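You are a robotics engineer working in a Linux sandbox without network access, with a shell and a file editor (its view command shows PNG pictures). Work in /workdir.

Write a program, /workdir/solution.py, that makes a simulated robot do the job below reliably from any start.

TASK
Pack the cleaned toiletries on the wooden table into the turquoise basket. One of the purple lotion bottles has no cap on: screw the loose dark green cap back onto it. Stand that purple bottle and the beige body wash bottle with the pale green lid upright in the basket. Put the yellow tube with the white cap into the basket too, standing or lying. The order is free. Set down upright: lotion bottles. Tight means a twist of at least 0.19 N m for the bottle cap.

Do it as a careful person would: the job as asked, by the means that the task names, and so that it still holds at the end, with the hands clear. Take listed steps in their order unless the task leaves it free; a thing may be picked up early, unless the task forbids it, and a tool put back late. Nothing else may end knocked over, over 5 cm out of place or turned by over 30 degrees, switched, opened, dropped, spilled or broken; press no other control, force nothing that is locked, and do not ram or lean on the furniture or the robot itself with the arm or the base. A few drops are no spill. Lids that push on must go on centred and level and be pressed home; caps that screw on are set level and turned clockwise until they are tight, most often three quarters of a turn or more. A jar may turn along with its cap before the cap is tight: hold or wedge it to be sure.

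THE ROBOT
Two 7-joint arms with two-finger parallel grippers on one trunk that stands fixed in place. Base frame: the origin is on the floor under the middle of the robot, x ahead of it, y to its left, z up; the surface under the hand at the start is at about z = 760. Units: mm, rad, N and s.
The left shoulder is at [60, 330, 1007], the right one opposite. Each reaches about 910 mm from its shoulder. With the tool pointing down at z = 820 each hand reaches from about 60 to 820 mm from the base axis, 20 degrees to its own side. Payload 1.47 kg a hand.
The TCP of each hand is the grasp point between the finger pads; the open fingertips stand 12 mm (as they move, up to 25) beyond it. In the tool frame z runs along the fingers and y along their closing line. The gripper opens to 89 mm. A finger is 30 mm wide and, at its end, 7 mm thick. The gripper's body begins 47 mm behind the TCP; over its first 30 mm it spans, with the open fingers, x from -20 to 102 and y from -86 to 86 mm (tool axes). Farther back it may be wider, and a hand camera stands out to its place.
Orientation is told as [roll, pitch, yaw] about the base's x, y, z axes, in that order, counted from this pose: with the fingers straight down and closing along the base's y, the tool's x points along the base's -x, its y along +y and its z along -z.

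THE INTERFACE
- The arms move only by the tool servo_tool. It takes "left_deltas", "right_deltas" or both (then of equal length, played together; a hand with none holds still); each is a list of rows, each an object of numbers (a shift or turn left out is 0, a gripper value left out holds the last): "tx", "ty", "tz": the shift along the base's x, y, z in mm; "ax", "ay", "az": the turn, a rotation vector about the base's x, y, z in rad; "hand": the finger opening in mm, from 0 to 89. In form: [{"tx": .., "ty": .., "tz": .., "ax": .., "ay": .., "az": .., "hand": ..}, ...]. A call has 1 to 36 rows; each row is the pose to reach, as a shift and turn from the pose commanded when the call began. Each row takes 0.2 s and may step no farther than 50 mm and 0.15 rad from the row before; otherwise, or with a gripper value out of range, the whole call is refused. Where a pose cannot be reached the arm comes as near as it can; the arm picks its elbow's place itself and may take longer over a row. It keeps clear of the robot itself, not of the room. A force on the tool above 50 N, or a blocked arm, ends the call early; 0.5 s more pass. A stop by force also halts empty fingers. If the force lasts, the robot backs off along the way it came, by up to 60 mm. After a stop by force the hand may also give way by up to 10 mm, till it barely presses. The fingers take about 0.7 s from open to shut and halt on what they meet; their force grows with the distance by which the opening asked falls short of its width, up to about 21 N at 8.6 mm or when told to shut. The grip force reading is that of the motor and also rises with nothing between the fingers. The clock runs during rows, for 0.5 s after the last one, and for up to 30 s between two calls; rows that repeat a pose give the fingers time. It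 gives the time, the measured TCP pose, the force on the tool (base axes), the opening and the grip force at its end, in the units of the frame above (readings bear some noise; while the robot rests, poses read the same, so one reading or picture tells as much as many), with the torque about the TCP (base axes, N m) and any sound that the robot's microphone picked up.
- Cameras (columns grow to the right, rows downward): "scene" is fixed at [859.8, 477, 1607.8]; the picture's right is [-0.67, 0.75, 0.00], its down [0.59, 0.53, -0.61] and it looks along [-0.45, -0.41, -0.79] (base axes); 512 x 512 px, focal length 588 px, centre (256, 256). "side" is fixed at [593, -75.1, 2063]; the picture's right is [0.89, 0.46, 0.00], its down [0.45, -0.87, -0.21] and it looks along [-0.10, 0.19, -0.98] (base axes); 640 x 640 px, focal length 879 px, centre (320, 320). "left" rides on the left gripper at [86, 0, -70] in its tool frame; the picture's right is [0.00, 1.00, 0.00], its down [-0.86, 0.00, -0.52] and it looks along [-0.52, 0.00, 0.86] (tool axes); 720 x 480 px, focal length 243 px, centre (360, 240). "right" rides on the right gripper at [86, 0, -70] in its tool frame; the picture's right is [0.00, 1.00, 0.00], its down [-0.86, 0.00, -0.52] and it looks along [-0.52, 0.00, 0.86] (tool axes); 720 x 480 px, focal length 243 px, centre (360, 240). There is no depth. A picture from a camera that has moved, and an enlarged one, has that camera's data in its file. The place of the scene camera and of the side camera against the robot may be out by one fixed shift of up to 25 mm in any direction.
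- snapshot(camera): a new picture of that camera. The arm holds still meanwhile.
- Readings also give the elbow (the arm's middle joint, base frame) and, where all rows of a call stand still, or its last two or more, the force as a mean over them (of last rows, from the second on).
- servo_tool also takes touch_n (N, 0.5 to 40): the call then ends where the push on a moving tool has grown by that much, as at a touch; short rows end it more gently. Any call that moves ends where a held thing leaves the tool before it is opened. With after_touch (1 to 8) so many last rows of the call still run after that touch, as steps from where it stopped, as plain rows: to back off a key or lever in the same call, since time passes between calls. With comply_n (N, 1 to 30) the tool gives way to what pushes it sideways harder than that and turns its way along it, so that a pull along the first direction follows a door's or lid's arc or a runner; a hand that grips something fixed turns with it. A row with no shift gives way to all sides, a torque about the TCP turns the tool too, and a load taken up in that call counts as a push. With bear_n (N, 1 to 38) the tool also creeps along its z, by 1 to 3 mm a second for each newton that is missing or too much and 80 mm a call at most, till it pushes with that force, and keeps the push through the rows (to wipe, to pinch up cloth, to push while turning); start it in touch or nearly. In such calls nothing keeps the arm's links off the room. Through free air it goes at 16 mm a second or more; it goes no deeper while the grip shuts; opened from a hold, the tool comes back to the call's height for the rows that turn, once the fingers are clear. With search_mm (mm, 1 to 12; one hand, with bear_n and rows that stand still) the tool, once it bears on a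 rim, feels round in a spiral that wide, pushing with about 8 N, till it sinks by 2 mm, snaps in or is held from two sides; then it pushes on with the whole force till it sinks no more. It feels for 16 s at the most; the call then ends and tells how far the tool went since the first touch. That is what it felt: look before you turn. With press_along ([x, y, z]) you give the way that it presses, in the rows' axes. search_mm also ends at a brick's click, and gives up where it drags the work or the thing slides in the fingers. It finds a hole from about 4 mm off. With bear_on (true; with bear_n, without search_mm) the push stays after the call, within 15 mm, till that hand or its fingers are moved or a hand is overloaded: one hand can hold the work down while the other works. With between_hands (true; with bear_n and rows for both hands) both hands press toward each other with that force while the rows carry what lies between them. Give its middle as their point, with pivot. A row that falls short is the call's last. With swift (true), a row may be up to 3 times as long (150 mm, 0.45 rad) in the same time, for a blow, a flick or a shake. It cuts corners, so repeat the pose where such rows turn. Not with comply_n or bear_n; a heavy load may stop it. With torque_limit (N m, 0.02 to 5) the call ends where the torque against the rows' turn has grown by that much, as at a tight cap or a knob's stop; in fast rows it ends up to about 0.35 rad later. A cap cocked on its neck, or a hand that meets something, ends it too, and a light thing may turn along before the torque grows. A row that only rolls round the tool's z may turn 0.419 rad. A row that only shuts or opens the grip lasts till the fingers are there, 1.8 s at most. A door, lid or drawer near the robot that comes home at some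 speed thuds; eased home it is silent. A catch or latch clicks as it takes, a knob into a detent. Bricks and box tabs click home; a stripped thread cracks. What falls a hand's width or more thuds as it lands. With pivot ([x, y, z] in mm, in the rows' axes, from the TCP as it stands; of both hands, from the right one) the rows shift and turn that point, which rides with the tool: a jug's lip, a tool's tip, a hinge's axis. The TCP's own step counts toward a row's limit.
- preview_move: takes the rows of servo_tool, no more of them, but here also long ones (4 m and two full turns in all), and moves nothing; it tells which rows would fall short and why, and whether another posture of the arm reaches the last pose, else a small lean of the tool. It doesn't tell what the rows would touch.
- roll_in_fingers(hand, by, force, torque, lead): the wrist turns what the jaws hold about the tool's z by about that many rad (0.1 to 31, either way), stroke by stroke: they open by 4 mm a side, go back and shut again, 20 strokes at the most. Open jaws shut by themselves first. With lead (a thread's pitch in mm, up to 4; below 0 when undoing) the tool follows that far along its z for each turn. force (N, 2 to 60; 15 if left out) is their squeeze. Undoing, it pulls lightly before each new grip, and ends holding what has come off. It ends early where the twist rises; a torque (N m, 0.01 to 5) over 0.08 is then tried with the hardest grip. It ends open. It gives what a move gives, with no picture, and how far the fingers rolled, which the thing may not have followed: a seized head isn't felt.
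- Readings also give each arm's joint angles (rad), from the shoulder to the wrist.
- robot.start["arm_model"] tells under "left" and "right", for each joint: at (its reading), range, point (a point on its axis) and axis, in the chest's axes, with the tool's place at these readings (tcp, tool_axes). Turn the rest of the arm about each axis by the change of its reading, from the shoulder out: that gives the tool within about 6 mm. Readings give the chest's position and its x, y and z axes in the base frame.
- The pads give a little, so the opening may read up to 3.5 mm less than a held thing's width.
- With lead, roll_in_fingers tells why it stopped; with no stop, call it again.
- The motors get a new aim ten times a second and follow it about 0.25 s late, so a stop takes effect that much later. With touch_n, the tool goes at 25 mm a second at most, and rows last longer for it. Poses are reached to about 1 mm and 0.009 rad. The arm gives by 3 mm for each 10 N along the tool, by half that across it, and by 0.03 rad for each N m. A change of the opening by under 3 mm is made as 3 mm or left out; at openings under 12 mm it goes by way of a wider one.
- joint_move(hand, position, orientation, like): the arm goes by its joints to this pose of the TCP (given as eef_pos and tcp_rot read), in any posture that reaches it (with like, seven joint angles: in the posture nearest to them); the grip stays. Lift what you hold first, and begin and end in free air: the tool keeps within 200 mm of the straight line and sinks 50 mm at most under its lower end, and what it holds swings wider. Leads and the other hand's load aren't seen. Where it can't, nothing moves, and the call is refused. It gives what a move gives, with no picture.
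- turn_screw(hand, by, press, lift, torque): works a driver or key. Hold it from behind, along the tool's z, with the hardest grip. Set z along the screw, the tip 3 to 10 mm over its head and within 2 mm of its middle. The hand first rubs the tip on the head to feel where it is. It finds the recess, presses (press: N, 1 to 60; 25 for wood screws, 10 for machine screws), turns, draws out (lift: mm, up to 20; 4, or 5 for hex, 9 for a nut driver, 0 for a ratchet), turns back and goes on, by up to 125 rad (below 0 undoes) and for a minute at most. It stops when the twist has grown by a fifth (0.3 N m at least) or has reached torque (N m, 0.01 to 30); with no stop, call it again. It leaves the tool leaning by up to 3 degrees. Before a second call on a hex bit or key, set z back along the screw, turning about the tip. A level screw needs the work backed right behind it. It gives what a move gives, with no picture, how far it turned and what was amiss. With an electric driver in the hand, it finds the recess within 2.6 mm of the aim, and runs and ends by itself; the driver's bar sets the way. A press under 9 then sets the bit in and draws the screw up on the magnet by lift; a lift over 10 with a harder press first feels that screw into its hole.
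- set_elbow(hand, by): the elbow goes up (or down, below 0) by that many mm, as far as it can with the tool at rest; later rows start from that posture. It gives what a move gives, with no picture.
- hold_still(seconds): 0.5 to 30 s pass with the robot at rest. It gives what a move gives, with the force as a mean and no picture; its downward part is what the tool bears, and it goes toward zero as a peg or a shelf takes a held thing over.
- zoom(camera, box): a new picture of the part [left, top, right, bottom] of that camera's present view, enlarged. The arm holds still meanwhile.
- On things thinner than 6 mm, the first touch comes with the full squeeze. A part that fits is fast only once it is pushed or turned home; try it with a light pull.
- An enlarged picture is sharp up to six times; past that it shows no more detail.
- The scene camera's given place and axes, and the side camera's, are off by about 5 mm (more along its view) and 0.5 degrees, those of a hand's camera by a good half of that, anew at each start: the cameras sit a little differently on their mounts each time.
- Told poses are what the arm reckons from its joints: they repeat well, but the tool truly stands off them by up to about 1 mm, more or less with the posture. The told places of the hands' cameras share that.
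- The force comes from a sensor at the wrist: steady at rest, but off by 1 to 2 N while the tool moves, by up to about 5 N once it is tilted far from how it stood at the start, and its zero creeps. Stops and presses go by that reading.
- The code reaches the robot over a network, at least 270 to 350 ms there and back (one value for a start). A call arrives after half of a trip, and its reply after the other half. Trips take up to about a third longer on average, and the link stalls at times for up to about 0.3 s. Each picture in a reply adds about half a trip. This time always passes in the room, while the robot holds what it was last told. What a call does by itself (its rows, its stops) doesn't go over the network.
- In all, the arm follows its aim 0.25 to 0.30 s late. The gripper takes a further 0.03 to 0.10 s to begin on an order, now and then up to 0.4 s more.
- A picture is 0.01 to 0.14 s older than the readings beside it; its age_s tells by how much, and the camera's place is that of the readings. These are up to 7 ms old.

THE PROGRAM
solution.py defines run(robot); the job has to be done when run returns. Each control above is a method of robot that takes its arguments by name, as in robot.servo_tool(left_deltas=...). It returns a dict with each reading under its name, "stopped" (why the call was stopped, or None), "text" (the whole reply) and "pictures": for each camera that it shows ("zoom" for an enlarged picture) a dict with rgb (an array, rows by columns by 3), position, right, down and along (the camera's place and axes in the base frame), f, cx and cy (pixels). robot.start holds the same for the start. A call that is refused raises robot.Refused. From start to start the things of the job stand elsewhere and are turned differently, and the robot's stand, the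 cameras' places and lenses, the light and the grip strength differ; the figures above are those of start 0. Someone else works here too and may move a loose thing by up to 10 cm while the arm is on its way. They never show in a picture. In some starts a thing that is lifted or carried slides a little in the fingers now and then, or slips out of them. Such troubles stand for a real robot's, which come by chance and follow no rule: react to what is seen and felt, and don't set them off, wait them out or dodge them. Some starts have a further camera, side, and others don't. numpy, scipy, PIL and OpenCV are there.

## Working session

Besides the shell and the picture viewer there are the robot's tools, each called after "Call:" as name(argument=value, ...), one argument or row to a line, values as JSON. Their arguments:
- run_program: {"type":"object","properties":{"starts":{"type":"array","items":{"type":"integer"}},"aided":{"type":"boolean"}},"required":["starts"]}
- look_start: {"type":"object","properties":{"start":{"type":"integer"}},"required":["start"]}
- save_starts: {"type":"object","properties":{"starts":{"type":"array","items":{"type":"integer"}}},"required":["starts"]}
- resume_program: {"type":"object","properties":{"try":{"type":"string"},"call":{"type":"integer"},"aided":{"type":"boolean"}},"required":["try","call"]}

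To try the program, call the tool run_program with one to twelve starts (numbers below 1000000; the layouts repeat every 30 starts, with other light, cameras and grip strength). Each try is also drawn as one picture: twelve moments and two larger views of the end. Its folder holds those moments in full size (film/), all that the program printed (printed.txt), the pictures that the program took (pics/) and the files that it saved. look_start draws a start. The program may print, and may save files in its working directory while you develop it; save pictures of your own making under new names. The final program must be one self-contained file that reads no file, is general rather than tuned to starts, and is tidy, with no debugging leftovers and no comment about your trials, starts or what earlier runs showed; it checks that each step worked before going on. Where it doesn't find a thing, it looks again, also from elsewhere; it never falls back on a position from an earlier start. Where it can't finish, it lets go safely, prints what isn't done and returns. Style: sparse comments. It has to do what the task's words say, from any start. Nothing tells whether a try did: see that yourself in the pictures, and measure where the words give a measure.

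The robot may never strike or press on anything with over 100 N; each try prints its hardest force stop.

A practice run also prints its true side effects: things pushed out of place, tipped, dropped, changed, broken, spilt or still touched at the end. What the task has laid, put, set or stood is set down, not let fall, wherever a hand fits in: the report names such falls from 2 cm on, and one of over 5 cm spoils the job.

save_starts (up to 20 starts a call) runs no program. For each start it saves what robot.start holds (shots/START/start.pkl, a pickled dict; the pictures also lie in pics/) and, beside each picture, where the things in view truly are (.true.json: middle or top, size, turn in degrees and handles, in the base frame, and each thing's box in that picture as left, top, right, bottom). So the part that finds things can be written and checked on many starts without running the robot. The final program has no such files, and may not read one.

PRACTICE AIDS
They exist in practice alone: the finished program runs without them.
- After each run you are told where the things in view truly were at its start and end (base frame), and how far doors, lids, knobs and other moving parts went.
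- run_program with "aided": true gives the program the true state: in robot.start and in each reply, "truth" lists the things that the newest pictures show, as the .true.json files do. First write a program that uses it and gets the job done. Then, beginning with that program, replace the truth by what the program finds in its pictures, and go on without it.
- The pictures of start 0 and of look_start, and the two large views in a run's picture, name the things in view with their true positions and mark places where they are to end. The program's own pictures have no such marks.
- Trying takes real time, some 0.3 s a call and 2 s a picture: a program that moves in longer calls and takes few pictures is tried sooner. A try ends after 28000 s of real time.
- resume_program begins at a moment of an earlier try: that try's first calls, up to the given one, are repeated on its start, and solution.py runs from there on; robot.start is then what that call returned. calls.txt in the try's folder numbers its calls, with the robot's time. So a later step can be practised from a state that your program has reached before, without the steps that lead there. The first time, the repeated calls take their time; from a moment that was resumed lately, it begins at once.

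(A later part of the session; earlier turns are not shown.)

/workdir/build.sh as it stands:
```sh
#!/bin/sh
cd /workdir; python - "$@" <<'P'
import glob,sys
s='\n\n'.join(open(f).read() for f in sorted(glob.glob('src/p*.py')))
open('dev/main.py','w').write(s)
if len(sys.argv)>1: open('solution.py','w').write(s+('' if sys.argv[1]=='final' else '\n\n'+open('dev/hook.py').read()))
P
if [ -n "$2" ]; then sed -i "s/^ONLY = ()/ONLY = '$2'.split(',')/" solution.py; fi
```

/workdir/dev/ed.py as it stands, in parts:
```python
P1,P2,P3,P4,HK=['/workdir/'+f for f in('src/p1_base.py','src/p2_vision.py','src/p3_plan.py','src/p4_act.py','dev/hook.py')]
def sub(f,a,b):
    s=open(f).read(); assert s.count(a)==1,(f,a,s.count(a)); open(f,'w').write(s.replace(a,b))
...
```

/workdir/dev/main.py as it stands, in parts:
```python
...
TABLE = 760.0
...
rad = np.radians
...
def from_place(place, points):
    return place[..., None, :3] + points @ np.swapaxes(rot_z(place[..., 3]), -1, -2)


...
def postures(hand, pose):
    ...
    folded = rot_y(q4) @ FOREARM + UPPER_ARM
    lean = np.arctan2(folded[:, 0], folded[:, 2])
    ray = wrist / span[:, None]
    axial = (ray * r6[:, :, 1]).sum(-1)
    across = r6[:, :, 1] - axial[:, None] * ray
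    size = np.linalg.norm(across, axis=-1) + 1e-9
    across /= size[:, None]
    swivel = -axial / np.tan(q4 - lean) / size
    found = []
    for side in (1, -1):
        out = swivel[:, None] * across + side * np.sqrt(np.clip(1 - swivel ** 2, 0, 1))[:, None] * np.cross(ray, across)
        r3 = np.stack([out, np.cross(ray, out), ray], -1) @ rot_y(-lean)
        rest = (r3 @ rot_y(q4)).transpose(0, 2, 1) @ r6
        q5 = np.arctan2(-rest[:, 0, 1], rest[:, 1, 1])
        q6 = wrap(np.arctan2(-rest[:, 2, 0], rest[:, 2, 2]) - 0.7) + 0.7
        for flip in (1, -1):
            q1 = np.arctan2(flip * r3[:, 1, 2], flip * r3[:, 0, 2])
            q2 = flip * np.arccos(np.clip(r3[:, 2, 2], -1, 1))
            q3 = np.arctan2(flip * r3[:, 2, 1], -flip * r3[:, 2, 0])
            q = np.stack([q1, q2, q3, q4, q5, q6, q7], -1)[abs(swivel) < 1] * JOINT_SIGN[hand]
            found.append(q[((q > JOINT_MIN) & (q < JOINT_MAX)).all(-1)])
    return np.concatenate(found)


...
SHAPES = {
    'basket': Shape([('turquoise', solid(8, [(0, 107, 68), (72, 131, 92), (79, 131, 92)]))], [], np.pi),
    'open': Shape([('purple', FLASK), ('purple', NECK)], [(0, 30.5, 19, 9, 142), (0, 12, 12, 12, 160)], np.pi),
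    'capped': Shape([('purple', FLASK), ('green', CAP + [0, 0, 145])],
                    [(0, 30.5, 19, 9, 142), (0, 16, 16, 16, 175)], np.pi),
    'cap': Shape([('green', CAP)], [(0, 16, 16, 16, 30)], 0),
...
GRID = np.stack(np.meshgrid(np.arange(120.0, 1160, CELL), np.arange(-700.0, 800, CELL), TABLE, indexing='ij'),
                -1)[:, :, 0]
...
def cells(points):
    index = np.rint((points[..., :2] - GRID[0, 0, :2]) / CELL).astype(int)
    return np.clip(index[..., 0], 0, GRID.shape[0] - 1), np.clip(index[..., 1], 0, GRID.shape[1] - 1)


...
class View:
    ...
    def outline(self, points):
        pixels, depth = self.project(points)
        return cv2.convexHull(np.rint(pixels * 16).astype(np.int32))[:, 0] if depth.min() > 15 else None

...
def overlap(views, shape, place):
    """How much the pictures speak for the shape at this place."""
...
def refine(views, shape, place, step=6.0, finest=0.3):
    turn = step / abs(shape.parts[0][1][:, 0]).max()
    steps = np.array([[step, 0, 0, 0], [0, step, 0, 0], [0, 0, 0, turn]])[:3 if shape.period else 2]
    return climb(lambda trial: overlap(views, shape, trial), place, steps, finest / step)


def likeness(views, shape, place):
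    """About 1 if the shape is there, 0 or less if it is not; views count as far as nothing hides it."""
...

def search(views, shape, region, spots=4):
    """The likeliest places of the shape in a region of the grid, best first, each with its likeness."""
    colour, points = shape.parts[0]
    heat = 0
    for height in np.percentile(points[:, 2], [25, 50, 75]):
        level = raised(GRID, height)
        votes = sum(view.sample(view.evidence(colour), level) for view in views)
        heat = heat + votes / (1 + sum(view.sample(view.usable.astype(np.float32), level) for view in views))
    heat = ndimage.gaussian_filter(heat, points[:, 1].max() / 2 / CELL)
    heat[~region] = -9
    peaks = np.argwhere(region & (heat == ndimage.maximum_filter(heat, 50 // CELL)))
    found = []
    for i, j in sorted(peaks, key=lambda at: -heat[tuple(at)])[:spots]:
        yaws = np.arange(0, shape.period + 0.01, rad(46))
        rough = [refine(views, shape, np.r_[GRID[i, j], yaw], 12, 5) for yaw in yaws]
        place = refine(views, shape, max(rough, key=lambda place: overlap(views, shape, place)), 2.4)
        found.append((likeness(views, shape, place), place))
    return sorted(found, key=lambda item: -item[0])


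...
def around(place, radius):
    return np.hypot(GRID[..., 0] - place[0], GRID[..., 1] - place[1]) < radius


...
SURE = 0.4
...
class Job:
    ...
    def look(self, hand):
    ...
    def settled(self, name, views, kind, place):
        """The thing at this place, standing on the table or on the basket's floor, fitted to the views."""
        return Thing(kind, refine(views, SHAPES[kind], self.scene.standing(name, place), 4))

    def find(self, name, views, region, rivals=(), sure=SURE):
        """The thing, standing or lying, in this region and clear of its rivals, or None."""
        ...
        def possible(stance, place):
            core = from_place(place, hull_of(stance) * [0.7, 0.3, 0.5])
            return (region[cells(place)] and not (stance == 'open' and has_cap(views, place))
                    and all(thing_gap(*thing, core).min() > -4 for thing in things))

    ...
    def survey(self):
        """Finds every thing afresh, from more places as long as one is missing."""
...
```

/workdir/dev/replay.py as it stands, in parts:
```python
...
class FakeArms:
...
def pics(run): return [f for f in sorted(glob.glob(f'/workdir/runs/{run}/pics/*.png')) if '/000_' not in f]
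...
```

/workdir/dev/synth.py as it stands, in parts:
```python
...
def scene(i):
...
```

```bash
cd /workdir && sed -n 1,330p src/p4_act.py
```

```text
# ---------------------------------------------------------------- moving

class Trouble(Exception):
    """A step did not work out; the job goes on from a fresh look."""


class NoWay(Trouble):
    """No motion was found for a step."""


class Arms:
    """The robot's controls in terms of tool poses."""

    def __init__(self, robot):
        self.robot, self.reading = robot, dict(robot.start)

    def call(self, control, **arguments):
        try:
            reply = getattr(self.robot, control)(**arguments)
        except self.robot.Refused as refusal:
            raise Trouble(f'{control} was refused: {refusal}') from None
        self.reading.update(reply)
        return reply

    def axes(self, hand):
        return Rotation.from_euler('xyz', self.reading[hand + '_tcp_rot']).as_matrix() * [-1, 1, -1]

    def pose(self, hand):
        _, closing, along = self.axes(hand).T
        heading = np.arctan2(closing[0], -closing[1])
        tilt = np.arctan2(along[0] * np.cos(heading) + along[1] * np.sin(heading), -along[2])
        return np.r_[self.reading[hand + '_eef_pos'], heading, tilt]

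    def opening(self, hand):
        return self.reading[hand + '_opening']

    def balls(self, hand):
        return np.r_[arm_balls(hand, self.reading[hand + '_joint angles']),
                     np.column_stack(hand_at(self.pose(hand), self.opening(hand)))]

    def rows(self, hand, way):
        shifts = way[:, :3] - self.reading[hand + '_eef_pos']
        turns = Rotation.from_matrix(tool_axes(way) @ self.axes(hand).T).as_rotvec()
        rows = np.c_[shifts, turns]
        lead_in = np.linspace(0, rows[0], int(np.linalg.norm(turns[0]) / 0.125) + 2)[1:-1]
        return {hand + '_deltas': [dict(zip(('tx', 'ty', 'tz', 'ax', 'ay', 'az'), map(float, row)))
                                   for row in (*lead_in, *rows)]}

    def paced(self, hand, way, stride):
        way = np.vstack([self.pose(hand), way])
        way[:, 3] = np.unwrap(way[:, 3])
        steps = np.diff(way, axis=0)
        sizes = np.maximum(np.linalg.norm(steps[:, :3], axis=1) / stride, np.hypot(*steps[:, 3:].T) / 0.1)
        marks = np.r_[0, np.cumsum(sizes + 1e-6)]
        times = np.linspace(0, marks[-1], int(marks[-1]) + 2)[1:]
        return np.stack([np.interp(times, marks, column) for column in way.T], -1)

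    def follow(self, hand, way, stride=22.0, **options):
        """Moves along these poses; tells why it stopped early, if it did."""
        way = self.paced(hand, way, stride)
        for first in range(0, len(way), 28):
            stopped = self.call('servo_tool', **self.rows(hand, way[first:first + 28]), **options)['stopped']
            if stopped:
                return stopped
        return None

    def can_follow(self, hand, way):
        rows = self.rows(hand, self.paced(hand, way, 45)[:28])
        return 'fall short' not in self.call('preview_move', **rows)['text']

    def is_at(self, hand, pose):
        error = self.pose(hand) - pose
        return np.linalg.norm(error[:3]) < 7 and abs(wrap(error[3:])).max() < 0.12

    def go(self, hand, way, stride=22.0, **options):
        stopped = self.follow(hand, way, stride, **options)
        if stopped or not self.is_at(hand, np.atleast_2d(way)[-1]):
            raise Trouble(f'the {hand} hand did not get there: {stopped or "out of reach"}')

    def grip(self, hand, opening):
        if abs(self.opening(hand) - opening) > 2:
            self.call('servo_tool', **{hand + '_deltas': [{'hand': float(opening)}] * 2})
        return self.opening(hand)

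    def travel(self, hand, pose):
        """Goes from free air to free air by the joints."""
        here = self.pose(hand)
        if np.linalg.norm((here - pose)[:3]) < 40 and abs(wrap(here - pose)[3:]).max() < 0.3:
            return self.go(hand, pose)
        joints = easy_posture(hand, pose)
        orientation = Rotation.from_matrix(tool_axes(pose) * [-1, 1, -1]).as_euler('xyz')
        arguments = dict(hand=hand, position=pose[:3].tolist(), orientation=orientation.tolist(),
                         like=None if joints is None else joints.tolist())
        try:
            self.call('joint_move', **arguments)
        except Trouble:
            if pose is REST[hand]:
                raise
            self.travel(hand, REST[hand])
            self.call('joint_move', **arguments)
        if not self.is_at(hand, pose):
            raise Trouble(f'the {hand} hand did not get there')

    def rest(self, hand):
        if not self.is_at(hand, REST[hand]):
            self.travel(hand, REST[hand])


def mirrored(hand, x, y, z, heading, tilt):
    return np.array([x, y * SIDE[hand], z, rad(heading) * SIDE[hand], rad(tilt)])


REST = {hand: mirrored(hand, 330, 400, 1130, -35, 55) for hand in HANDS}
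LOOKOUTS = [[(720, 170, 1075, -12, 38), (480, 130, 1080, 80, 0)],
            [(640, 380, 1090, -50, 30), (360, 160, 1110, -10, 25)],
            [(660, 20, 1070, 30, 12), (330, 330, 1090, 40, 10)]]


# ---------------------------------------------------------------- the job

SURE = 0.4
TWIST = 0.28
CAP_ABOVE, CAP_SEATED = 172.0, 147.5


class Job:
    def __init__(self, robot):
        self.arms, self.scene = Arms(robot), Scene()
        tables = colour_tables()
        self.eyes = {hand: Eye(tables) for hand in HANDS}
        self.kinds = {'basket': 'basket', 'bottle': 'open', 'wash': 'wash', 'tube': 'tube', 'cap': 'cap'}
        self.foreign = np.zeros(GRID.shape[:2], bool)  # where the things stand that are no part of the job
        self.held, self.sights, self.peered = {}, {}, set()
        self.tight = self.basket_shifted = False

    # ------------------------------------------------------------ looking

    def look(self, hand):
        arms = self.arms
        view = View(arms.call('snapshot', camera=hand)['pictures'][hand], self.eyes[hand], arms.pose(hand))
        view.hide_fingers(arms.opening(hand))
        if self.scene.table is not None:
            view.note_table(self.scene.edge > 12)
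        for ball in arms.balls(other(hand)):
            view.paint(view.usable, swollen(ball[None, :3], 0.9 * ball[3] + 1), 0)
        for holder, (name, grasp) in self.held.items():
            load = load_points(self.kinds[name], grasp)
            view.paint(view.usable, from_tool(arms.pose(holder), swollen(load, 4)), 0)
        return view

    def settled(self, name, views, kind, place):
        """The thing at this place, standing on the table or on the basket's floor, fitted to the views."""
        return Thing(kind, refine(views, SHAPES[kind], self.scene.standing(name, place), 4))

    def find(self, name, views, region, rivals=(), sure=SURE):
        """The thing, standing or lying, in this region and clear of its rivals, or None."""
        kind, things = self.kinds[name], [self.scene.things[rival] for rival in rivals if rival != 'basket']
        if kind == 'capped':
            region = region & ~self.foreign

        def possible(stance, place):
            core = from_place(place, hull_of(stance) * [0.7, 0.3, 0.5])
            return (region[cells(place)] and not (stance == 'open' and has_cap(views, place))
                    and all(thing_gap(*thing, core).min() > -4 for thing in things))

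        found = [(score - 0.1 * (stance != kind) - 0.15 * self.foreign[cells(place)], stance, place)
                 for stance in (kind, kind + ' lying') if stance in SHAPES
                 for score, place in search(views, SHAPES[stance], region) if score > sure and possible(stance, place)]
        score, *best = max(found, key=lambda item: item[0], default=[0])
        return self.settled(name, views, *best) if score > sure - 0.05 else None

    def survey(self):
        """Finds every thing afresh, from more places as long as one is missing."""
        scene, views = self.scene, []
        for hand in HANDS:
            self.arms.rest(hand)
            self.arms.grip(hand, 89)
        for lookouts in LOOKOUTS:
            for hand in HANDS:
                for pose in [mirrored(hand, *lookout) for lookout in lookouts] + [REST[hand]]:
                    self.arms.travel(hand, pose)
                    views.append(self.look(hand))
                eye = self.eyes[hand]
                eye.calibrate([view for view in views if view.eye is eye], self.arms.opening(hand))
            table, missing, self.sights, self.peered = table_top(views), [], {}, set()
            inner = ndimage.binary_erosion(table, iterations=3)
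            for view in views:
                view.note_table(inner)
            for name in self.kinds:
                old = scene.things.get(name)
                new = (old and self.find(name, views, inner & around(old.place, 170), self.sights)
                       or self.find(name, views, inner, self.sights))
                if new:
                    scene.update(name, new)
                    self.sights[name] = list(views)
                elif name not in scene.contents():
                    missing.append(name)
            if not missing:
                break
        scene.things = {name: thing for name, thing in scene.things.items() if name not in missing}
        known = [from_place(thing.place, points_of(thing.kind)) for thing in scene.things.values()]
        scene.set_room(table, clutter_heights(views, table, known))
        if not missing and not self.tight:
            self.foreign = (scene.heights > 0) | ndimage.maximum_filter(scene.heights > 100, 13)

    def observe(self, hand, *watched):
        """Takes a picture and brings the things in it up to date; tells whether any has moved."""
        view, scene, moved = self.look(hand), self.scene, False
        for name in [name for name in self.kinds if name in scene.things and name not in dict(self.held.values())]:
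            old = scene.things[name]
            shape = SHAPES[old.kind]
            seen, bare = exposure(view, shape, old.place)
            if seen < 0.35 or (name not in watched and bare < 0.12):
                continue
            new = self.settled(name, [view], *old)
            if likeness([view], shape, new.place) < SURE or exposure(view, shape, new.place)[1] > 0.2:
                if bare < 0.25:
                    continue
                new = self.find(name, [view], (scene.edge > 12) & around(old.place, 170))
                if not new or new.kind != old.kind:
                    raise Trouble(f'the {name} is not where it was')
            distance = np.linalg.norm(view.told - old.place[:3])
            shift = shift_between(old, new) / max(9 if name == 'basket' else 6, distance / 55)
            misfit = (seen > 0.6 and name not in scene.contents()
                      and overlap([view], shape, old.place) < 0.85 * overlap([view], shape, new.place))
            if (shift > 1 and bare > 0.1) or (shift > 2.2 and misfit):
                self.sights[name], moved = [view], True
                scene.update(name, new)
            elif name in watched and name in self.sights and distance < 450:
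                self.sights[name] = self.sights[name][-10:] + [view]
                scene.update(name, self.settled(name, self.sights[name], *old))
        return moved

    def peer(self, name):
        """Takes a close look at a thing, once after each survey; False if it takes none."""
        arms, (kind, place) = self.arms, self.scene.things[name]
        hand, top = nearer(place), points_of(kind)[:, 2].max()
        outward = azimuth(hand, place)
        for back, above in product((70, 110), (60, 110, 170)):
            pose = np.r_[place[:3] + rot_z(outward) @ [-back, 0, top + above], outward, rad(55)]
            column = self.scene.column(hand, pose, 89, ())
            if name not in self.peered and column is not None and self.scene.gap(*hand_at(pose, 89)) > 15:
                arms.rest(other(hand))
                arms.travel(hand, column[-1])
                arms.grip(hand, 89)
                arms.go(hand, column[::-1], touch_n=4)
                self.peered.add(name)
                self.sights[name] = []
                self.observe(hand, name)
                self.rise(hand)
                return True
        return False

    def inspect(self):
        """Looks into the basket from above to see that all stands there as it should."""
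        scene, views = self.scene, []
        basket = scene.things['basket'].place
        hand = nearer(basket)
        self.arms.rest(other(hand))
        outward = azimuth(hand, basket)
        for back, aside, tilt in ((90, -80, 25), (90, 80, 25), (190, 0, 45)):
            pose = np.r_[basket[:3] + rot_z(outward) @ [-back, aside, 300], outward, rad(tilt)]
            self.arms.travel(hand, way_up(hand, pose, 89)[-1])
            self.arms.grip(hand, 89)
            views.append(self.look(hand))
        for k, name in enumerate(self.kinds):
            thing = self.find(name, views, around(basket, 120), list(self.kinds)[:k], 0.75 * SURE)
            if not thing:
                del scene.things[name]
                raise Trouble(f'the {name} was not seen where it belongs')
            scene.things[name] = thing
        self.arms.rest(hand)

    # ------------------------------------------------------------ taking and putting

    def setback(self, hand, pose, reason):
        self.scene.missed[hand].append(pose)
        return Trouble(reason)

    def rise(self, hand):
        pose, opening = self.arms.pose(hand), self.arms.opening(hand)
        if height_needed(pose, opening) > 20:
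            self.arms.follow(hand, way_up(hand, pose, opening))

    def approach(self, name, pick, watcher=None):
        """Brings the open hand round the thing, looking on the way; False if something has moved meanwhile."""
        arms, (hand, grasp, _, column, _) = self.arms, pick
        arms.grip(hand, grasp.opening)
        arms.travel(hand, column[-1])
        if self.observe(watcher or hand, name):
            return False
        top = points_of(self.scene.things[name].kind)[:, 2].max() + self.scene.things[name].place[2]
        hover = min(np.searchsorted(column[:, 2], top + 50), len(column) - 1)
        for way, options in ((column[hover:], {}), (column[:hover + 1], {'touch_n': 4})):
            target = pose_at(self.scene.things[name].place, grasp.take)
            change = np.r_[(target - pick.pose)[:3], wrap(target[3] - pick.pose[3]), 0]
            stopped = arms.follow(hand, way[::-1] + change, **options)
            if self.observe(watcher or hand, name):
                self.rise(hand)
                return False
            if stopped or not arms.is_at(hand, way[0] + change):
                raise self.setback(hand, pick.pose, f'the {hand} hand did not get round the {name}')
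        return True

    def shut_on(self, name, hand, grasp):
        aim = 0 if grasp.firm else max(grasp.width - 6, 0)
        width = self.arms.grip(hand, aim)
        if abs(width - grasp.width) > (8 if grasp.firm else 5):
            self.arms.grip(hand, grasp.opening)
            raise Trouble(f'the fingers did not shut on the {name} as they should')
        return grasp._replace(width=width)

    def take(self, name, planner, plan):
        """Grips the thing; gives the plan that holds by then, or None if none is left."""
        for _ in range(4):
            if not len(self.scene.busy_arm):
                self.arms.rest(other(plan.pick.hand))
            if self.approach(name, plan.pick):
                self.held[plan.pick.hand] = name, self.shut_on(name, *plan.pick[:2])
                return plan
            plan = planner()
            if not plan:
                return None
        raise Trouble(f'the {name} keeps moving')

    def carry(self, hand, way, stride=18.0, **options):
        """Moves with the load; tells whether the move was stopped."""
        stopped = self.arms.follow(hand, way, stride, **options)
        name, grasp = self.held[hand]
        if self.arms.opening(hand) < 12 or 'leave' in (stopped or '') or 'left the' in (stopped or ''):
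```

```bash
cd /workdir && sed -n 330,700p src/p4_act.py
```

```text
        if self.arms.opening(hand) < 12 or 'leave' in (stopped or '') or 'left the' in (stopped or ''):
            del self.held[hand]
            raise Trouble(f'the {name} slipped out of the fingers')
        return stopped

    def carry_leg(self, hand, way, stride=18.0):
        """Carries the load along these poses and checks the grip."""
        name, grasp = self.held[hand]
        if self.carry(hand, way, stride) or not self.arms.is_at(hand, way[-1]):
            raise self.setback(hand, way[-1], f'the {name} was held up on its way')
        if self.arms.opening(hand) < grasp.width - 3:
            hold = raised(grasp.hold, SAG[self.kinds[name]] / 2)
            self.held[hand] = name, grasp._replace(width=self.arms.opening(hand), hold=hold)
            raise Trouble(f'the {name} slid in the fingers')

    def carry_along(self, hand, path, onward=(), watch=False):
        """Carries the load in short legs while the way on is in reach; False if it sees that something has moved."""
        arms, start, done = self.arms, self.arms.pose(hand), 1
        path = np.vstack([np.r_[start[:2], path[0, 2], start[3:]], path[1:]])
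        self.carry_leg(hand, path[:1], 10)
        while done < len(path):
            if arms.can_follow(hand, [*path[done:], *onward]):
                self.carry_leg(hand, path[done:done + 8])
                done += 8
            else:
                # The arm picks its posture call by call, so legs can lead it to a joint's end that one call avoids.
                if arms.can_follow(hand, path[:done][::-1]):
                    self.carry_leg(hand, path[:done][::-1])
                if not arms.is_at(hand, path[0]) or not arms.can_follow(hand, [*path, *onward]):
                    raise self.setback(hand, path[-1], f'the {hand} arm cannot carry its load that way')
                self.carry_leg(hand, path, 32)
                done = len(path)
            if watch and self.observe(hand, 'basket'):
                return False
        return True

    def holding(self, hand):
        return Pick(hand, self.held[hand][1], self.arms.pose(hand), None, 0.0)

    def set_down(self, hand, place):
        """Lowers the load until it stands, and lets go."""
        name, grasp = self.held[hand]
        end, sag = pose_at(place, grasp.hold), SAG[self.kinds[name]]
        touched = (self.carry(hand, raised(end, min(sag, self.arms.pose(hand)[2] - end[2])), 5, touch_n=4)
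                   or self.carry(hand, raised(end, -sag), 2, touch_n=2.5))
        if self.arms.pose(hand)[2] > end[2] + (sag + 8 if touched else 5):
            self.carry(hand, raised(self.arms.pose(hand), 25))
            raise self.setback(hand, end, f'the {name} did not get down to its place')
        self.arms.grip(hand, min(self.arms.opening(hand) + RELEASE + 1, 89))
        del self.held[hand]
        self.sights.pop(name, None)
        self.scene.things[name] = Thing(self.kinds[name], place)

    def deliver(self, name, plan, places):
        hand = plan.pick.hand
        for _ in range(4):
            if self.carry_along(hand, plan.path, plan.retreat, watch=True):
                break
            plan = self.scene.transfer(name, [self.holding(hand)], *places())
            if not plan:
                raise Trouble(f'no place is left for the {name}')
        else:
            raise Trouble('things keep moving')
        self.set_down(hand, plan.place)
        self.arms.follow(hand, plan.retreat[plan.retreat[:, 2] > self.arms.pose(hand)[2] + 3], 12)
        self.observe(hand, name)

    def move(self, name, places):
        """Takes a thing to the best of the places that places() gives; False if there is no way."""
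        def planner():
            picks = self.scene.picks(name)
            return self.scene.transfer(name, picks, *places()) if picks else None

        plan = planner()
        if not plan:
            return False
        plan = self.take(name, planner, plan)
        if plan:
            self.deliver(name, plan, places)
        return True

    def slide(self, name, plan):
        """Pulls or pushes a thing over the table; False if there is no plan for it."""
        if not plan:
            return False
        arms, (hand, grasp) = self.arms, plan.pick[:2]
        arms.rest(other(hand))
        if self.approach(name, plan.pick):
            self.shut_on(name, hand, grasp)
            start, shift = arms.pose(hand), plan.path[-1] - plan.pick.pose
            arms.follow(hand, raised(start + shift, 1.5 if grasp.width else 0), 5, touch_n=6)
            if grasp.width:
                arms.grip(hand, grasp.opening)
            else:
                arms.follow(hand, arms.pose(hand) - 6 * shift / np.linalg.norm(shift))
            self.scene.update(name, self.scene.things[name]._replace(place=plan.place))
            self.sights[name] = []
            self.rise(hand)
            self.observe(hand, name)
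        return True

    def put_aside(self, hand):
        """Sets the load down right where it is, or else on the nearest open spot."""
        (name, grasp), scene, pose = self.held[hand], self.scene, self.arms.pose(hand)
        scene.things[name] = Thing(self.kinds[name], place_under(pose, grasp.hold))
        below = scene.standing(name, scene.things[name].place)
        if (abs(pose[4] - grasp.hold[4]) < 0.05 and not scene.setbacks(hand, pose) and scene.is_free(name, below)
                and np.isfinite(scene.put_cost(name, hand, grasp, below[None])[0])):
            return self.set_down(hand, below)
        plan = scene.transfer(name, [self.holding(hand)], *scene.table_places(name))
        if plan:
            self.deliver(name, plan, lambda: scene.table_places(name))

    def unload(self, hand):
        """Puts aside what the hand holds; failing that, lowers it until it bears on something."""
        for least in (self.scene.least, 6.0, 2.5, 2.5):
            if hand in self.held:
                self.scene.least = least
                with suppress(Trouble):
                    self.put_aside(hand)
        if hand in self.held:
            self.carry(hand, raised(self.arms.pose(hand), -300), 5, touch_n=3)
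            del self.held[hand]

    def let_go(self):
        """Sets down what is still held and takes the hands up."""
        for hand in (CAPPER, HOLDER):
            self.unload(hand)
            if self.arms.reading[hand + '_grasp_force'] > 5:
                self.arms.grip(hand, min(self.arms.opening(hand) + 24, 89))
            self.rise(hand)
            if len(self.scene.busy_arm):
                self.arms.rest(hand)
        self.scene.busy_arm = ()

    # ------------------------------------------------------------ packing

    def packed(self, name):
        thing = self.scene.things.get(name)
        return (bool(thing) and thing.kind == self.kinds[name] and self.scene.over_basket(thing.place)
                and name not in dict(self.held.values()))

    def clear_way(self, name, planner):
        """Moves aside a thing of the job that blocks what planner(without) would do."""
        scene = self.scene
        loose = [n for n in scene.things if n not in (name, 'basket') and not self.packed(n)]
        for without in [(n,) for n in loose] + [tuple(loose)] * (len(loose) > 1):
            plan = planner(without)
            if not plan:
                continue
            centres, radii = swept(plan, self.kinds[name])
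            for blocker in without:
                kind, place = scene.things[blocker]

                def aside():
                    places, costs = scene.table_places(blocker)
                    gaps = in_batches(lambda batch: (thing_gap(upright(kind), batch, centres) - radii).min(-1), places)
                    return places, costs + penalty(gaps, 20, 50) + np.minimum(self.onward_cost(blocker, places), 30) / 2

                if (thing_gap(kind, place, centres) - radii).min() < 20 and self.move(blocker, aside):
                    return True
        return False

    def still_to_pack(self, name):
        return sum(n != name and not self.packed(n) for n in ('wash', 'bottle'))

    def onward_cost(self, name, places, without=()):
        """How hard the thing's next step would be from these places."""
        if name == 'cap':
            above = pose_at(places, np.array([0, 0, 250, 0, 0]))
            return penalty(reach_left(CAPPER, above), 20, 90) + penalty(-places[:, 1], 30, 200)
        if name == 'bottle' and not self.tight:
            return self.scene.capping_cost(places, without)
        return self.scene.packing_cost(name, places, self.still_to_pack(name), without)

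    def staging(self, name, without=()):
        places, costs = self.scene.table_places(name, without)
        here = self.scene.things[name]
        same = (np.hypot(*(places - here.place)[:, :2].T) < 35) & (abs(wrap(places[:, 3] - here.place[3])) < 0.3)
        costs = costs + self.onward_cost(name, places, without)
        return places, costs + np.where(same & (here.kind == self.kinds[name]), np.inf, 0)

    def shift_basket(self, name):
        """Draws the basket aside, once and only a little, where that frees the thing."""
        scene = self.scene
        if self.basket_shifted or 'basket' not in scene.things or scene.picks(name):
            return False
        for plan in scene.basket_shifts(name):
            trial = scene.changed('basket', plan.place)
            if trial.picks(name) or trial.slide(name):
                self.basket_shifted = True
                return self.slide('basket', plan)
        return False

    def restage(self, name):
        """Moves the thing to where its next step is easier, or moves aside what keeps it from that."""
        scene = self.scene

        def unblocked(without):
            picks = scene.picks(name, without)
            return picks and scene.transfer(name, picks, *self.staging(name, without), without)

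        return (self.move(name, lambda: self.staging(name)) or self.clear_way(name, unblocked)
                or self.slide(name, scene.slide(name))
                or self.clear_way(name, lambda without: scene.slide(name, without)) or self.shift_basket(name))

    def pack(self, name):
        """One step toward having the thing in the basket: straight in, or by way of the table."""
        scene = self.scene
        for scene.least in (6.0, 2.5):
            if self.move(name, lambda: scene.basket_places(name, self.still_to_pack(name))) or self.restage(name):
                return
        if not self.peer(name) and not self.unpack(name):
            raise NoWay(f'found no way to pack the {name}')

    def unpack(self, name):
        """Takes a thing out of the basket again if there is no room left for this one."""
        others = [n for n in ('bottle', 'wash', 'tube') if n != name and n in self.scene.contents()]
        if not others or np.isfinite(self.staging(name)[1]).any():
            return False
        return any(self.move(n, lambda: self.scene.table_places(n)) for n in others)

    # ------------------------------------------------------------ capping

    def cap(self):
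        """One step toward a tight cap: making room for both hands, or screwing it on."""
        scene = self.scene
        bottle = scene.things['bottle']
        for scene.least in (6.0, 2.5):
            if not scene.picks('cap', hands=[CAPPER]):
                if self.restage('cap'):
                    return
                continue
            holdable = bottle.kind == 'open' and scene.hold(bottle.place)
            here = scene.capping_cost(bottle.place[None])[0] if holdable else np.inf
            best = scene.stations()[1].min(initial=np.inf) / 2
            if here > best + 3 and self.move('bottle', scene.stations):
                return
            if np.isfinite(here):
                return self.screw()
            if self.restage('bottle' if np.isfinite(best) else 'cap'):
                return
        if not self.peer('cap') and not self.peer('bottle'):
            raise NoWay('found no way to cap the bottle')

    def steady_bottle(self):
        """Takes hold of the bottle from the side; False if something has moved meanwhile."""
        arms, scene = self.arms, self.scene
        pick = scene.hold(scene.things['bottle'].place)
        arms.rest(CAPPER)
        if not self.approach('bottle', pick, watcher=CAPPER):
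            return False
        self.shut_on('bottle', HOLDER, pick.grasp)
        scene.busy_arm = arms.balls(HOLDER)
        pose, place = arms.pose(HOLDER), scene.things['bottle'].place
        across = tool_axes(pose)[:, 1]
        scene.things['bottle'] = Thing('open', place + np.r_[across * ((pose[:3] - place[:3]) @ across), 0])
        return True

    def screw(self):
        arms, scene = self.arms, self.scene
        if not self.steady_bottle():
            return
        neck = scene.things['bottle'].place

        def planner():
            places = spread(neck[0], neck[1], rad(np.arange(0, 360, 30)), TABLE + CAP_ABOVE)
            return scene.transfer('cap', scene.picks('cap', hands=[CAPPER]), places, np.zeros(len(places)))

        plan = planner()
        plan = plan and self.take('cap', planner, plan)
        if not plan:
            raise Trouble('the cap cannot be taken while the bottle is held')
        seat = np.r_[neck[:2], arms.pose(CAPPER)[2] + CAP_SEATED, plan.path[-1, 3:]]
        self.carry_along(CAPPER, plan.path)
        self.seat_cap(seat)
        if arms.pose(CAPPER)[2] > seat[2] + 3:
            arms.grip(CAPPER, 46)
            arms.follow(CAPPER, np.r_[arms.pose(CAPPER)[:2], seat[2:]], 3, touch_n=4)
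        self.tighten()
        self.kinds['bottle'], self.tight = 'capped', True
        del self.kinds['cap'], scene.things['cap']
        scene.things['bottle'] = Thing('capped', np.r_[arms.pose(CAPPER)[:2], neck[2:]])
        self.let_go()

    def seat_cap(self, seat):
        """Lowers the cap onto the neck, feeling round if it lands on the rim."""
        arms = self.arms
        along = np.r_[rot_z(arms.pose(HOLDER)[3])[:, 0], 0, 0]
        for aside in (0, 5, -5):
            self.carry(CAPPER, raised(seat + aside * along, 36), 10, touch_n=4)
            self.carry(CAPPER, raised(seat + aside * along, -5), 1.5, touch_n=2.5)
            touched = arms.pose(CAPPER)[2]
            if touched < seat[2] + 9:
                return
            arms.call('servo_tool', **{CAPPER + '_deltas': [{}] * 5}, bear_n=8, search_mm=5)
            if arms.pose(CAPPER)[2] < touched - 7:
                return
            self.carry(CAPPER, np.r_[arms.pose(CAPPER)[:2], seat[2] + 36, seat[3:]], 10)
        raise Trouble('the cap did not go onto the neck')

    def roll(self, by):
        """Turns the cap; gives how far the fingers rolled, and whether the twist asked for was reached."""
        reply = self.arms.call('roll_in_fingers', hand=CAPPER, by=by, force=20, torque=TWIST, lead=3 * np.sign(by))
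        rolled = re.search(r'rolled: *-?([\d.]+)', reply['text'])
        return float(rolled.group(1)) if rolled else 0.0, 'torque' in (reply['stopped'] or '')

    def tighten(self):
        """Screws the cap tight; one that jams early or never grips is taken off again."""
        rolled, firm = self.roll(14.0)
        if firm and rolled > 3.5:
            del self.held[CAPPER]
            return
        self.roll(-rolled - 4)
        self.arms.grip(CAPPER, 0)
        self.carry(CAPPER, raised(self.arms.pose(CAPPER), 30), 5, touch_n=8)
        raise Trouble('the cap did not screw on')

    # ------------------------------------------------------------ the whole

    def left_to_do(self):
        return [step for step in ('tube', 'wash', 'cap', 'bottle')
                if not (self.tight if step == 'cap' else self.packed(step))]

    def next_step(self, tries):
        steps = [step for step in self.left_to_do() if tries[step] < 14 and (step != 'bottle' or self.tight)
                 and {step, 'basket', 'bottle' if step == 'cap' else step} <= set(self.scene.things)]
        return steps[0] if steps else None

    def work(self):
        tries, lost = Counter(), True
        for _ in range(60):
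            try:
                fresh = lost
                if lost:
                    self.let_go()
                    self.survey()
                    lost = False
                step = self.next_step(tries)
                if step:
                    tries[step] += 1
                    self.cap() if step == 'cap' else self.pack(step)
                elif fresh:
                    return
                elif self.left_to_do():
                    lost = True
                else:
                    self.inspect()
                    if not self.left_to_do():
                        return
            except Trouble as trouble:
                print('Looking again:', trouble)
                if isinstance(trouble, NoWay):
                    tries[step] += 5
                lost = True
        with suppress(Trouble):
            self.let_go()
            self.survey()


def run(robot):
    job = Job(robot)
    job.work()
    left = job.left_to_do()
    print('Not done: ' + ', '.join(left) if left else 'All is packed, and the cap is tight.')
```

```bash
cd /workdir && ./build.sh >/dev/null; cat > dev/insp.py <<'E'
"""Offline: the final check on the pictures of an unaided try."""
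from replay import *
run=sys.argv[1]; P=pics(run); skip=int(sys.argv[2])
job=Job(R); job.arms=FakeArms(P[:6]); job.survey()
files=P[len(P)-skip-3:len(P)-skip]; print([f[-13:] for f in files])
job.arms=FakeArms(files); hand='left' if 'left' in files[0] else 'right'
views=[job.look(hand) for _ in files]
job.kinds['bottle']='capped'; del job.kinds['cap']
truth={'basket':(749,165,69),'bottle':(737,230,0),'wash':(741,95,0),'tube':(769,181,-49)}
basket=np.r_[749,165,TABLE,rad(69)]
for k,name in enumerate(job.kinds):
    kind=job.kinds[name]
    for st in (kind,kind+' lying'):
        if st in SHAPES: print(name,st,[(round(float(s),2),p[:2].round().tolist(),round(np.degrees(p[3]))) for s,p in search(views,SHAPES[st],around(basket,120))])
    t=job.find(name,views,around(basket,120),list(job.kinds)[:k],0.75*SURE); print('  ->',t)
    if t: job.scene.things[name]=t
for yaw in (-49,131):
    t=job.settled('tube',views,'tube',np.r_[769,181,TABLE,rad(yaw)]); print(t,likeness(views,SHAPES['tube'],t.place),[likeness([v],SHAPES['tube'],t.place) for v in views])
ims=[]
for f,v in zip(files,views):
    im=cv2.imread(f)
    for n,t in job.scene.things.items():
        if n=='cap': continue
        for _,pts in SHAPES[t.kind].parts:
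            o=v.outline(from_place(t.place,pts))
            if o is not None: cv2.polylines(im,[o//16],True,(0,0,255),1)
    ims.append(im[:,120:600])
cv2.imwrite('/workdir/view/insp.png',np.hstack(ims))
E
cd dev && python insp.py 031_start2548 18
```

```text
['/151_left.png', '/153_left.png', '/155_left.png']
basket basket [(0.57, [749.0, 165.0], 69)]
  -> Thing(kind='basket', place=array([749.4      , 165.4      , 760.       ,   1.2003594]))
bottle capped [(0.6, [739.0, 230.0], -112), (0.6, [739.0, 230.0], 68), (0.22, [731.0, 109.0], 99)]
bottle capped lying [(0.33, [746.0, 228.0], 76), (0.22, [754.0, 178.0], 270), (0.21, [753.0, 182.0], 269)]
  -> Thing(kind='capped', place=array([738.1       , 230.        , 764.        ,  -2.01682068]))
wash wash [(0.6, [742.0, 95.0], 13), (0.01, [752.0, 227.0], 118), (0.0, [753.0, 228.0], 112)]
wash wash lying [(0.18, [753.0, 91.0], 84), (0.1, [757.0, 126.0], 82), (0.09, [759.0, 122.0], 78)]
  -> Thing(kind='wash', place=array([7.40900000e+02, 9.58000000e+01, 7.64000000e+02, 1.94594595e-01]))
tube tube [(0.28, [742.0, 142.0], 248), (0.27, [742.0, 141.0], 249)]
  -> None
Thing(kind='tube', place=array([7.45000000e+02, 1.61500000e+02, 7.64000000e+02, 6.98367597e-01])) 0.18570191131900526 [np.float64(0.1603720709681511), np.float64(0.2890176475048065), np.float64(0.1503075907440366)]
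Thing(kind='tube', place=array([763.5       , 176.        , 764.        ,   3.79991956])) 0.4559931693076259 [np.float64(0.4540731906890869), np.float64(0.5498661994934082), np.float64(0.3411567807197571)]
```

View /workdir/view/insp.png

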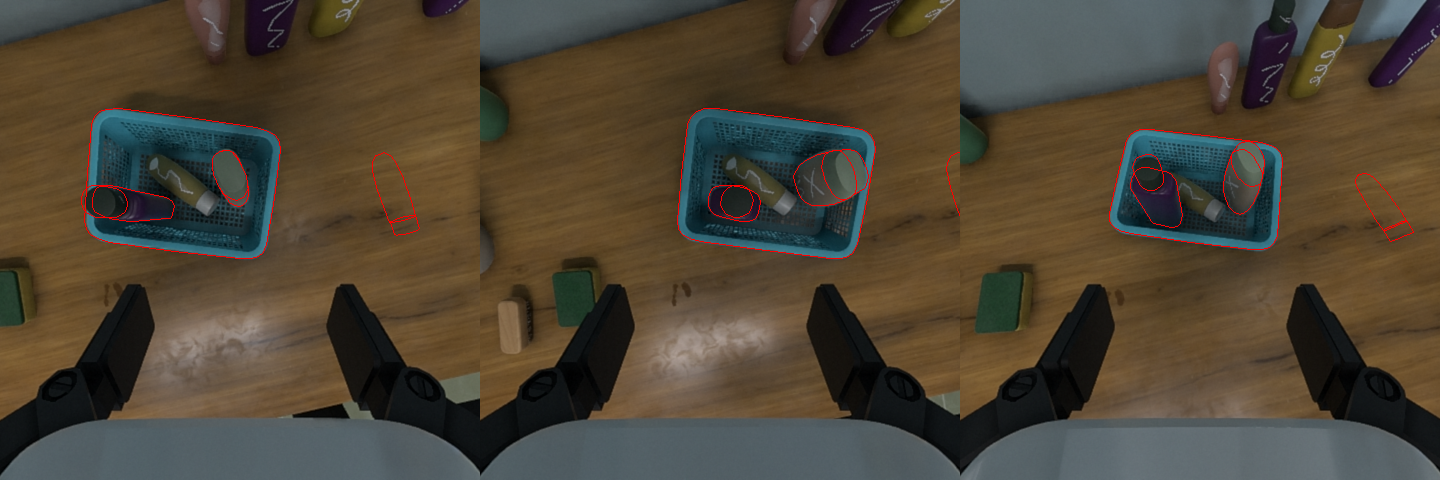

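```bash
cd /workdir/dev && cat ed.py && python - <<'E'
from ed import *
sub(P2,'''def search(views, shape, region, spots=4):
    """The likeliest places of the shape in a region of the grid, best first, each with its likeness."""
''','''def search(views, shape, region, guesses=(), spots=4):
    """The likeliest places of the shape in a region of the grid or near the guesses, each with its likeness."""
''')
sub(P2,'''    found = []
    for i, j in sorted(peaks, key=lambda at: -heat[tuple(at)])[:spots]:
        yaws = np.arange(0, shape.period + 0.01, rad(46))
        rough = [refine(views, shape, np.r_[GRID[i, j], yaw], 12, 5) for yaw in yaws]
        place = refine(views, shape, max(rough, key=lambda place: overlap(views, shape, place)), 2.4)
        found.append((likeness(views, shape, place), place))
    return sorted(found, key=lambda item: -item[0])
''','''    found = [refine(views, shape, guess, 4) for guess in guesses]
    for i, j in sorted(peaks, key=lambda at: -heat[tuple(at)])[:spots]:
        yaws = np.arange(0, shape.period + 0.01, rad(46))
        rough = [refine(views, shape, np.r_[GRID[i, j], yaw], 12, 5) for yaw in yaws]
        found.append(refine(views, shape, max(rough, key=lambda place: overlap(views, shape, place)), 2.4))
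    return [(likeness(views, shape, place), place) for place in found]
''')
sub(P4,'''        found = [(score - 0.1 * (stance != kind) - 0.15 * self.foreign[cells(place)], stance, place)
                 for stance in (kind, kind + ' lying') if stance in SHAPES
                 for score, place in search(views, SHAPES[stance], region) if score > sure and possible(stance, place)]
''','''        def candidates(stance):
            last = self.scene.things.get(name)
            return search(views, SHAPES[stance], region, [last.place] if last and last.kind == stance else [])

        found = [(score - 0.1 * (stance != kind) - 0.15 * self.foreign[cells(place)], stance, place)
                 for stance in (kind, kind + ' lying') if stance in SHAPES
                 for score, place in candidates(stance) if score > sure and possible(stance, place)]
''')
E
cd .. && ./build.sh; grep -n "search(" src/*.py dev/logic.py; awk 'length>120' src/*.py
cd dev && sed -i "s/^basket=np.r_/job.scene.things['tube']=Thing('tube',np.r_[766,178,764,rad(215)])\nbasket=np.r_/" insp.py && python insp.py 031_start2548 18 | cut -c1-220
```

```text
P1,P2,P3,P4,HK=['/workdir/'+f for f in('src/p1_base.py','src/p2_vision.py','src/p3_plan.py','src/p4_act.py','dev/hook.py')]
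def sub(f,a,b):
    s=open(f).read(); assert s.count(a)==1,(f,a,s.count(a)); open(f,'w').write(s.replace(a,b))
def between(f,a,b,new):
    s=open(f).read(); i=s.index(a); j=s.index(b,i) if b else len(s); open(f,'w').write(s[:i]+new+s[j:])
src/p2_vision.py:258:def search(views, shape, region, guesses=(), spots=4):
src/p4_act.py:168:            return search(views, SHAPES[stance], region, [last.place] if last and last.kind == stance else [])
src/p4_act.py:638:        rolled = re.search(r'rolled: *-?([\d.]+)', reply['text'])
['/151_left.png', '/153_left.png', '/155_left.png']
basket basket [(0.57, [749.0, 165.0], 69)]
  -> Thing(kind='basket', place=array([749.2       , 165.3       , 760.        ,   1.20264948]))
bottle capped [(0.6, [739.0, 230.0], 68), (0.22, [731.0, 109.0], 99), (0.6, [739.0, 230.0], -112)]
bottle capped lying [(0.33, [746.0, 228.0], 76), (0.22, [754.0, 178.0], 270), (0.21, [753.0, 182.0], 269)]
  -> Thing(kind='capped', place=array([738.1       , 230.        , 764.        ,  -2.01682068]))
wash wash [(0.6, [742.0, 95.0], 13), (0.01, [752.0, 227.0], 118), (0.0, [753.0, 228.0], 112)]
wash wash lying [(0.18, [753.0, 91.0], 84), (0.1, [757.0, 126.0], 82), (0.09, [759.0, 122.0], 78)]
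  -> Thing(kind='wash', place=array([741.3       ,  96.        , 764.        ,   6.44909491]))
tube tube [(0.27, [742.0, 141.0], 249), (0.28, [742.0, 142.0], 248)]
  -> Thing(kind='tube', place=array([768.        , 179.        , 764.        ,   3.79249859]))
Thing(kind='tube', place=array([7.45000000e+02, 1.61500000e+02, 7.64000000e+02, 6.98367597e-01])) 0.18570191131900526 [np.float64(0.1603720709681511), np.float64(0.2890176475048065), np.float64(0.1503075907440366)]
Thing(kind='tube', place=array([763.5       , 176.        , 764.        ,   3.79991956])) 0.4559931693076259 [np.float64(0.4540731906890869), np.float64(0.5498661994934082), np.float64(0.3411567807197571)]
```

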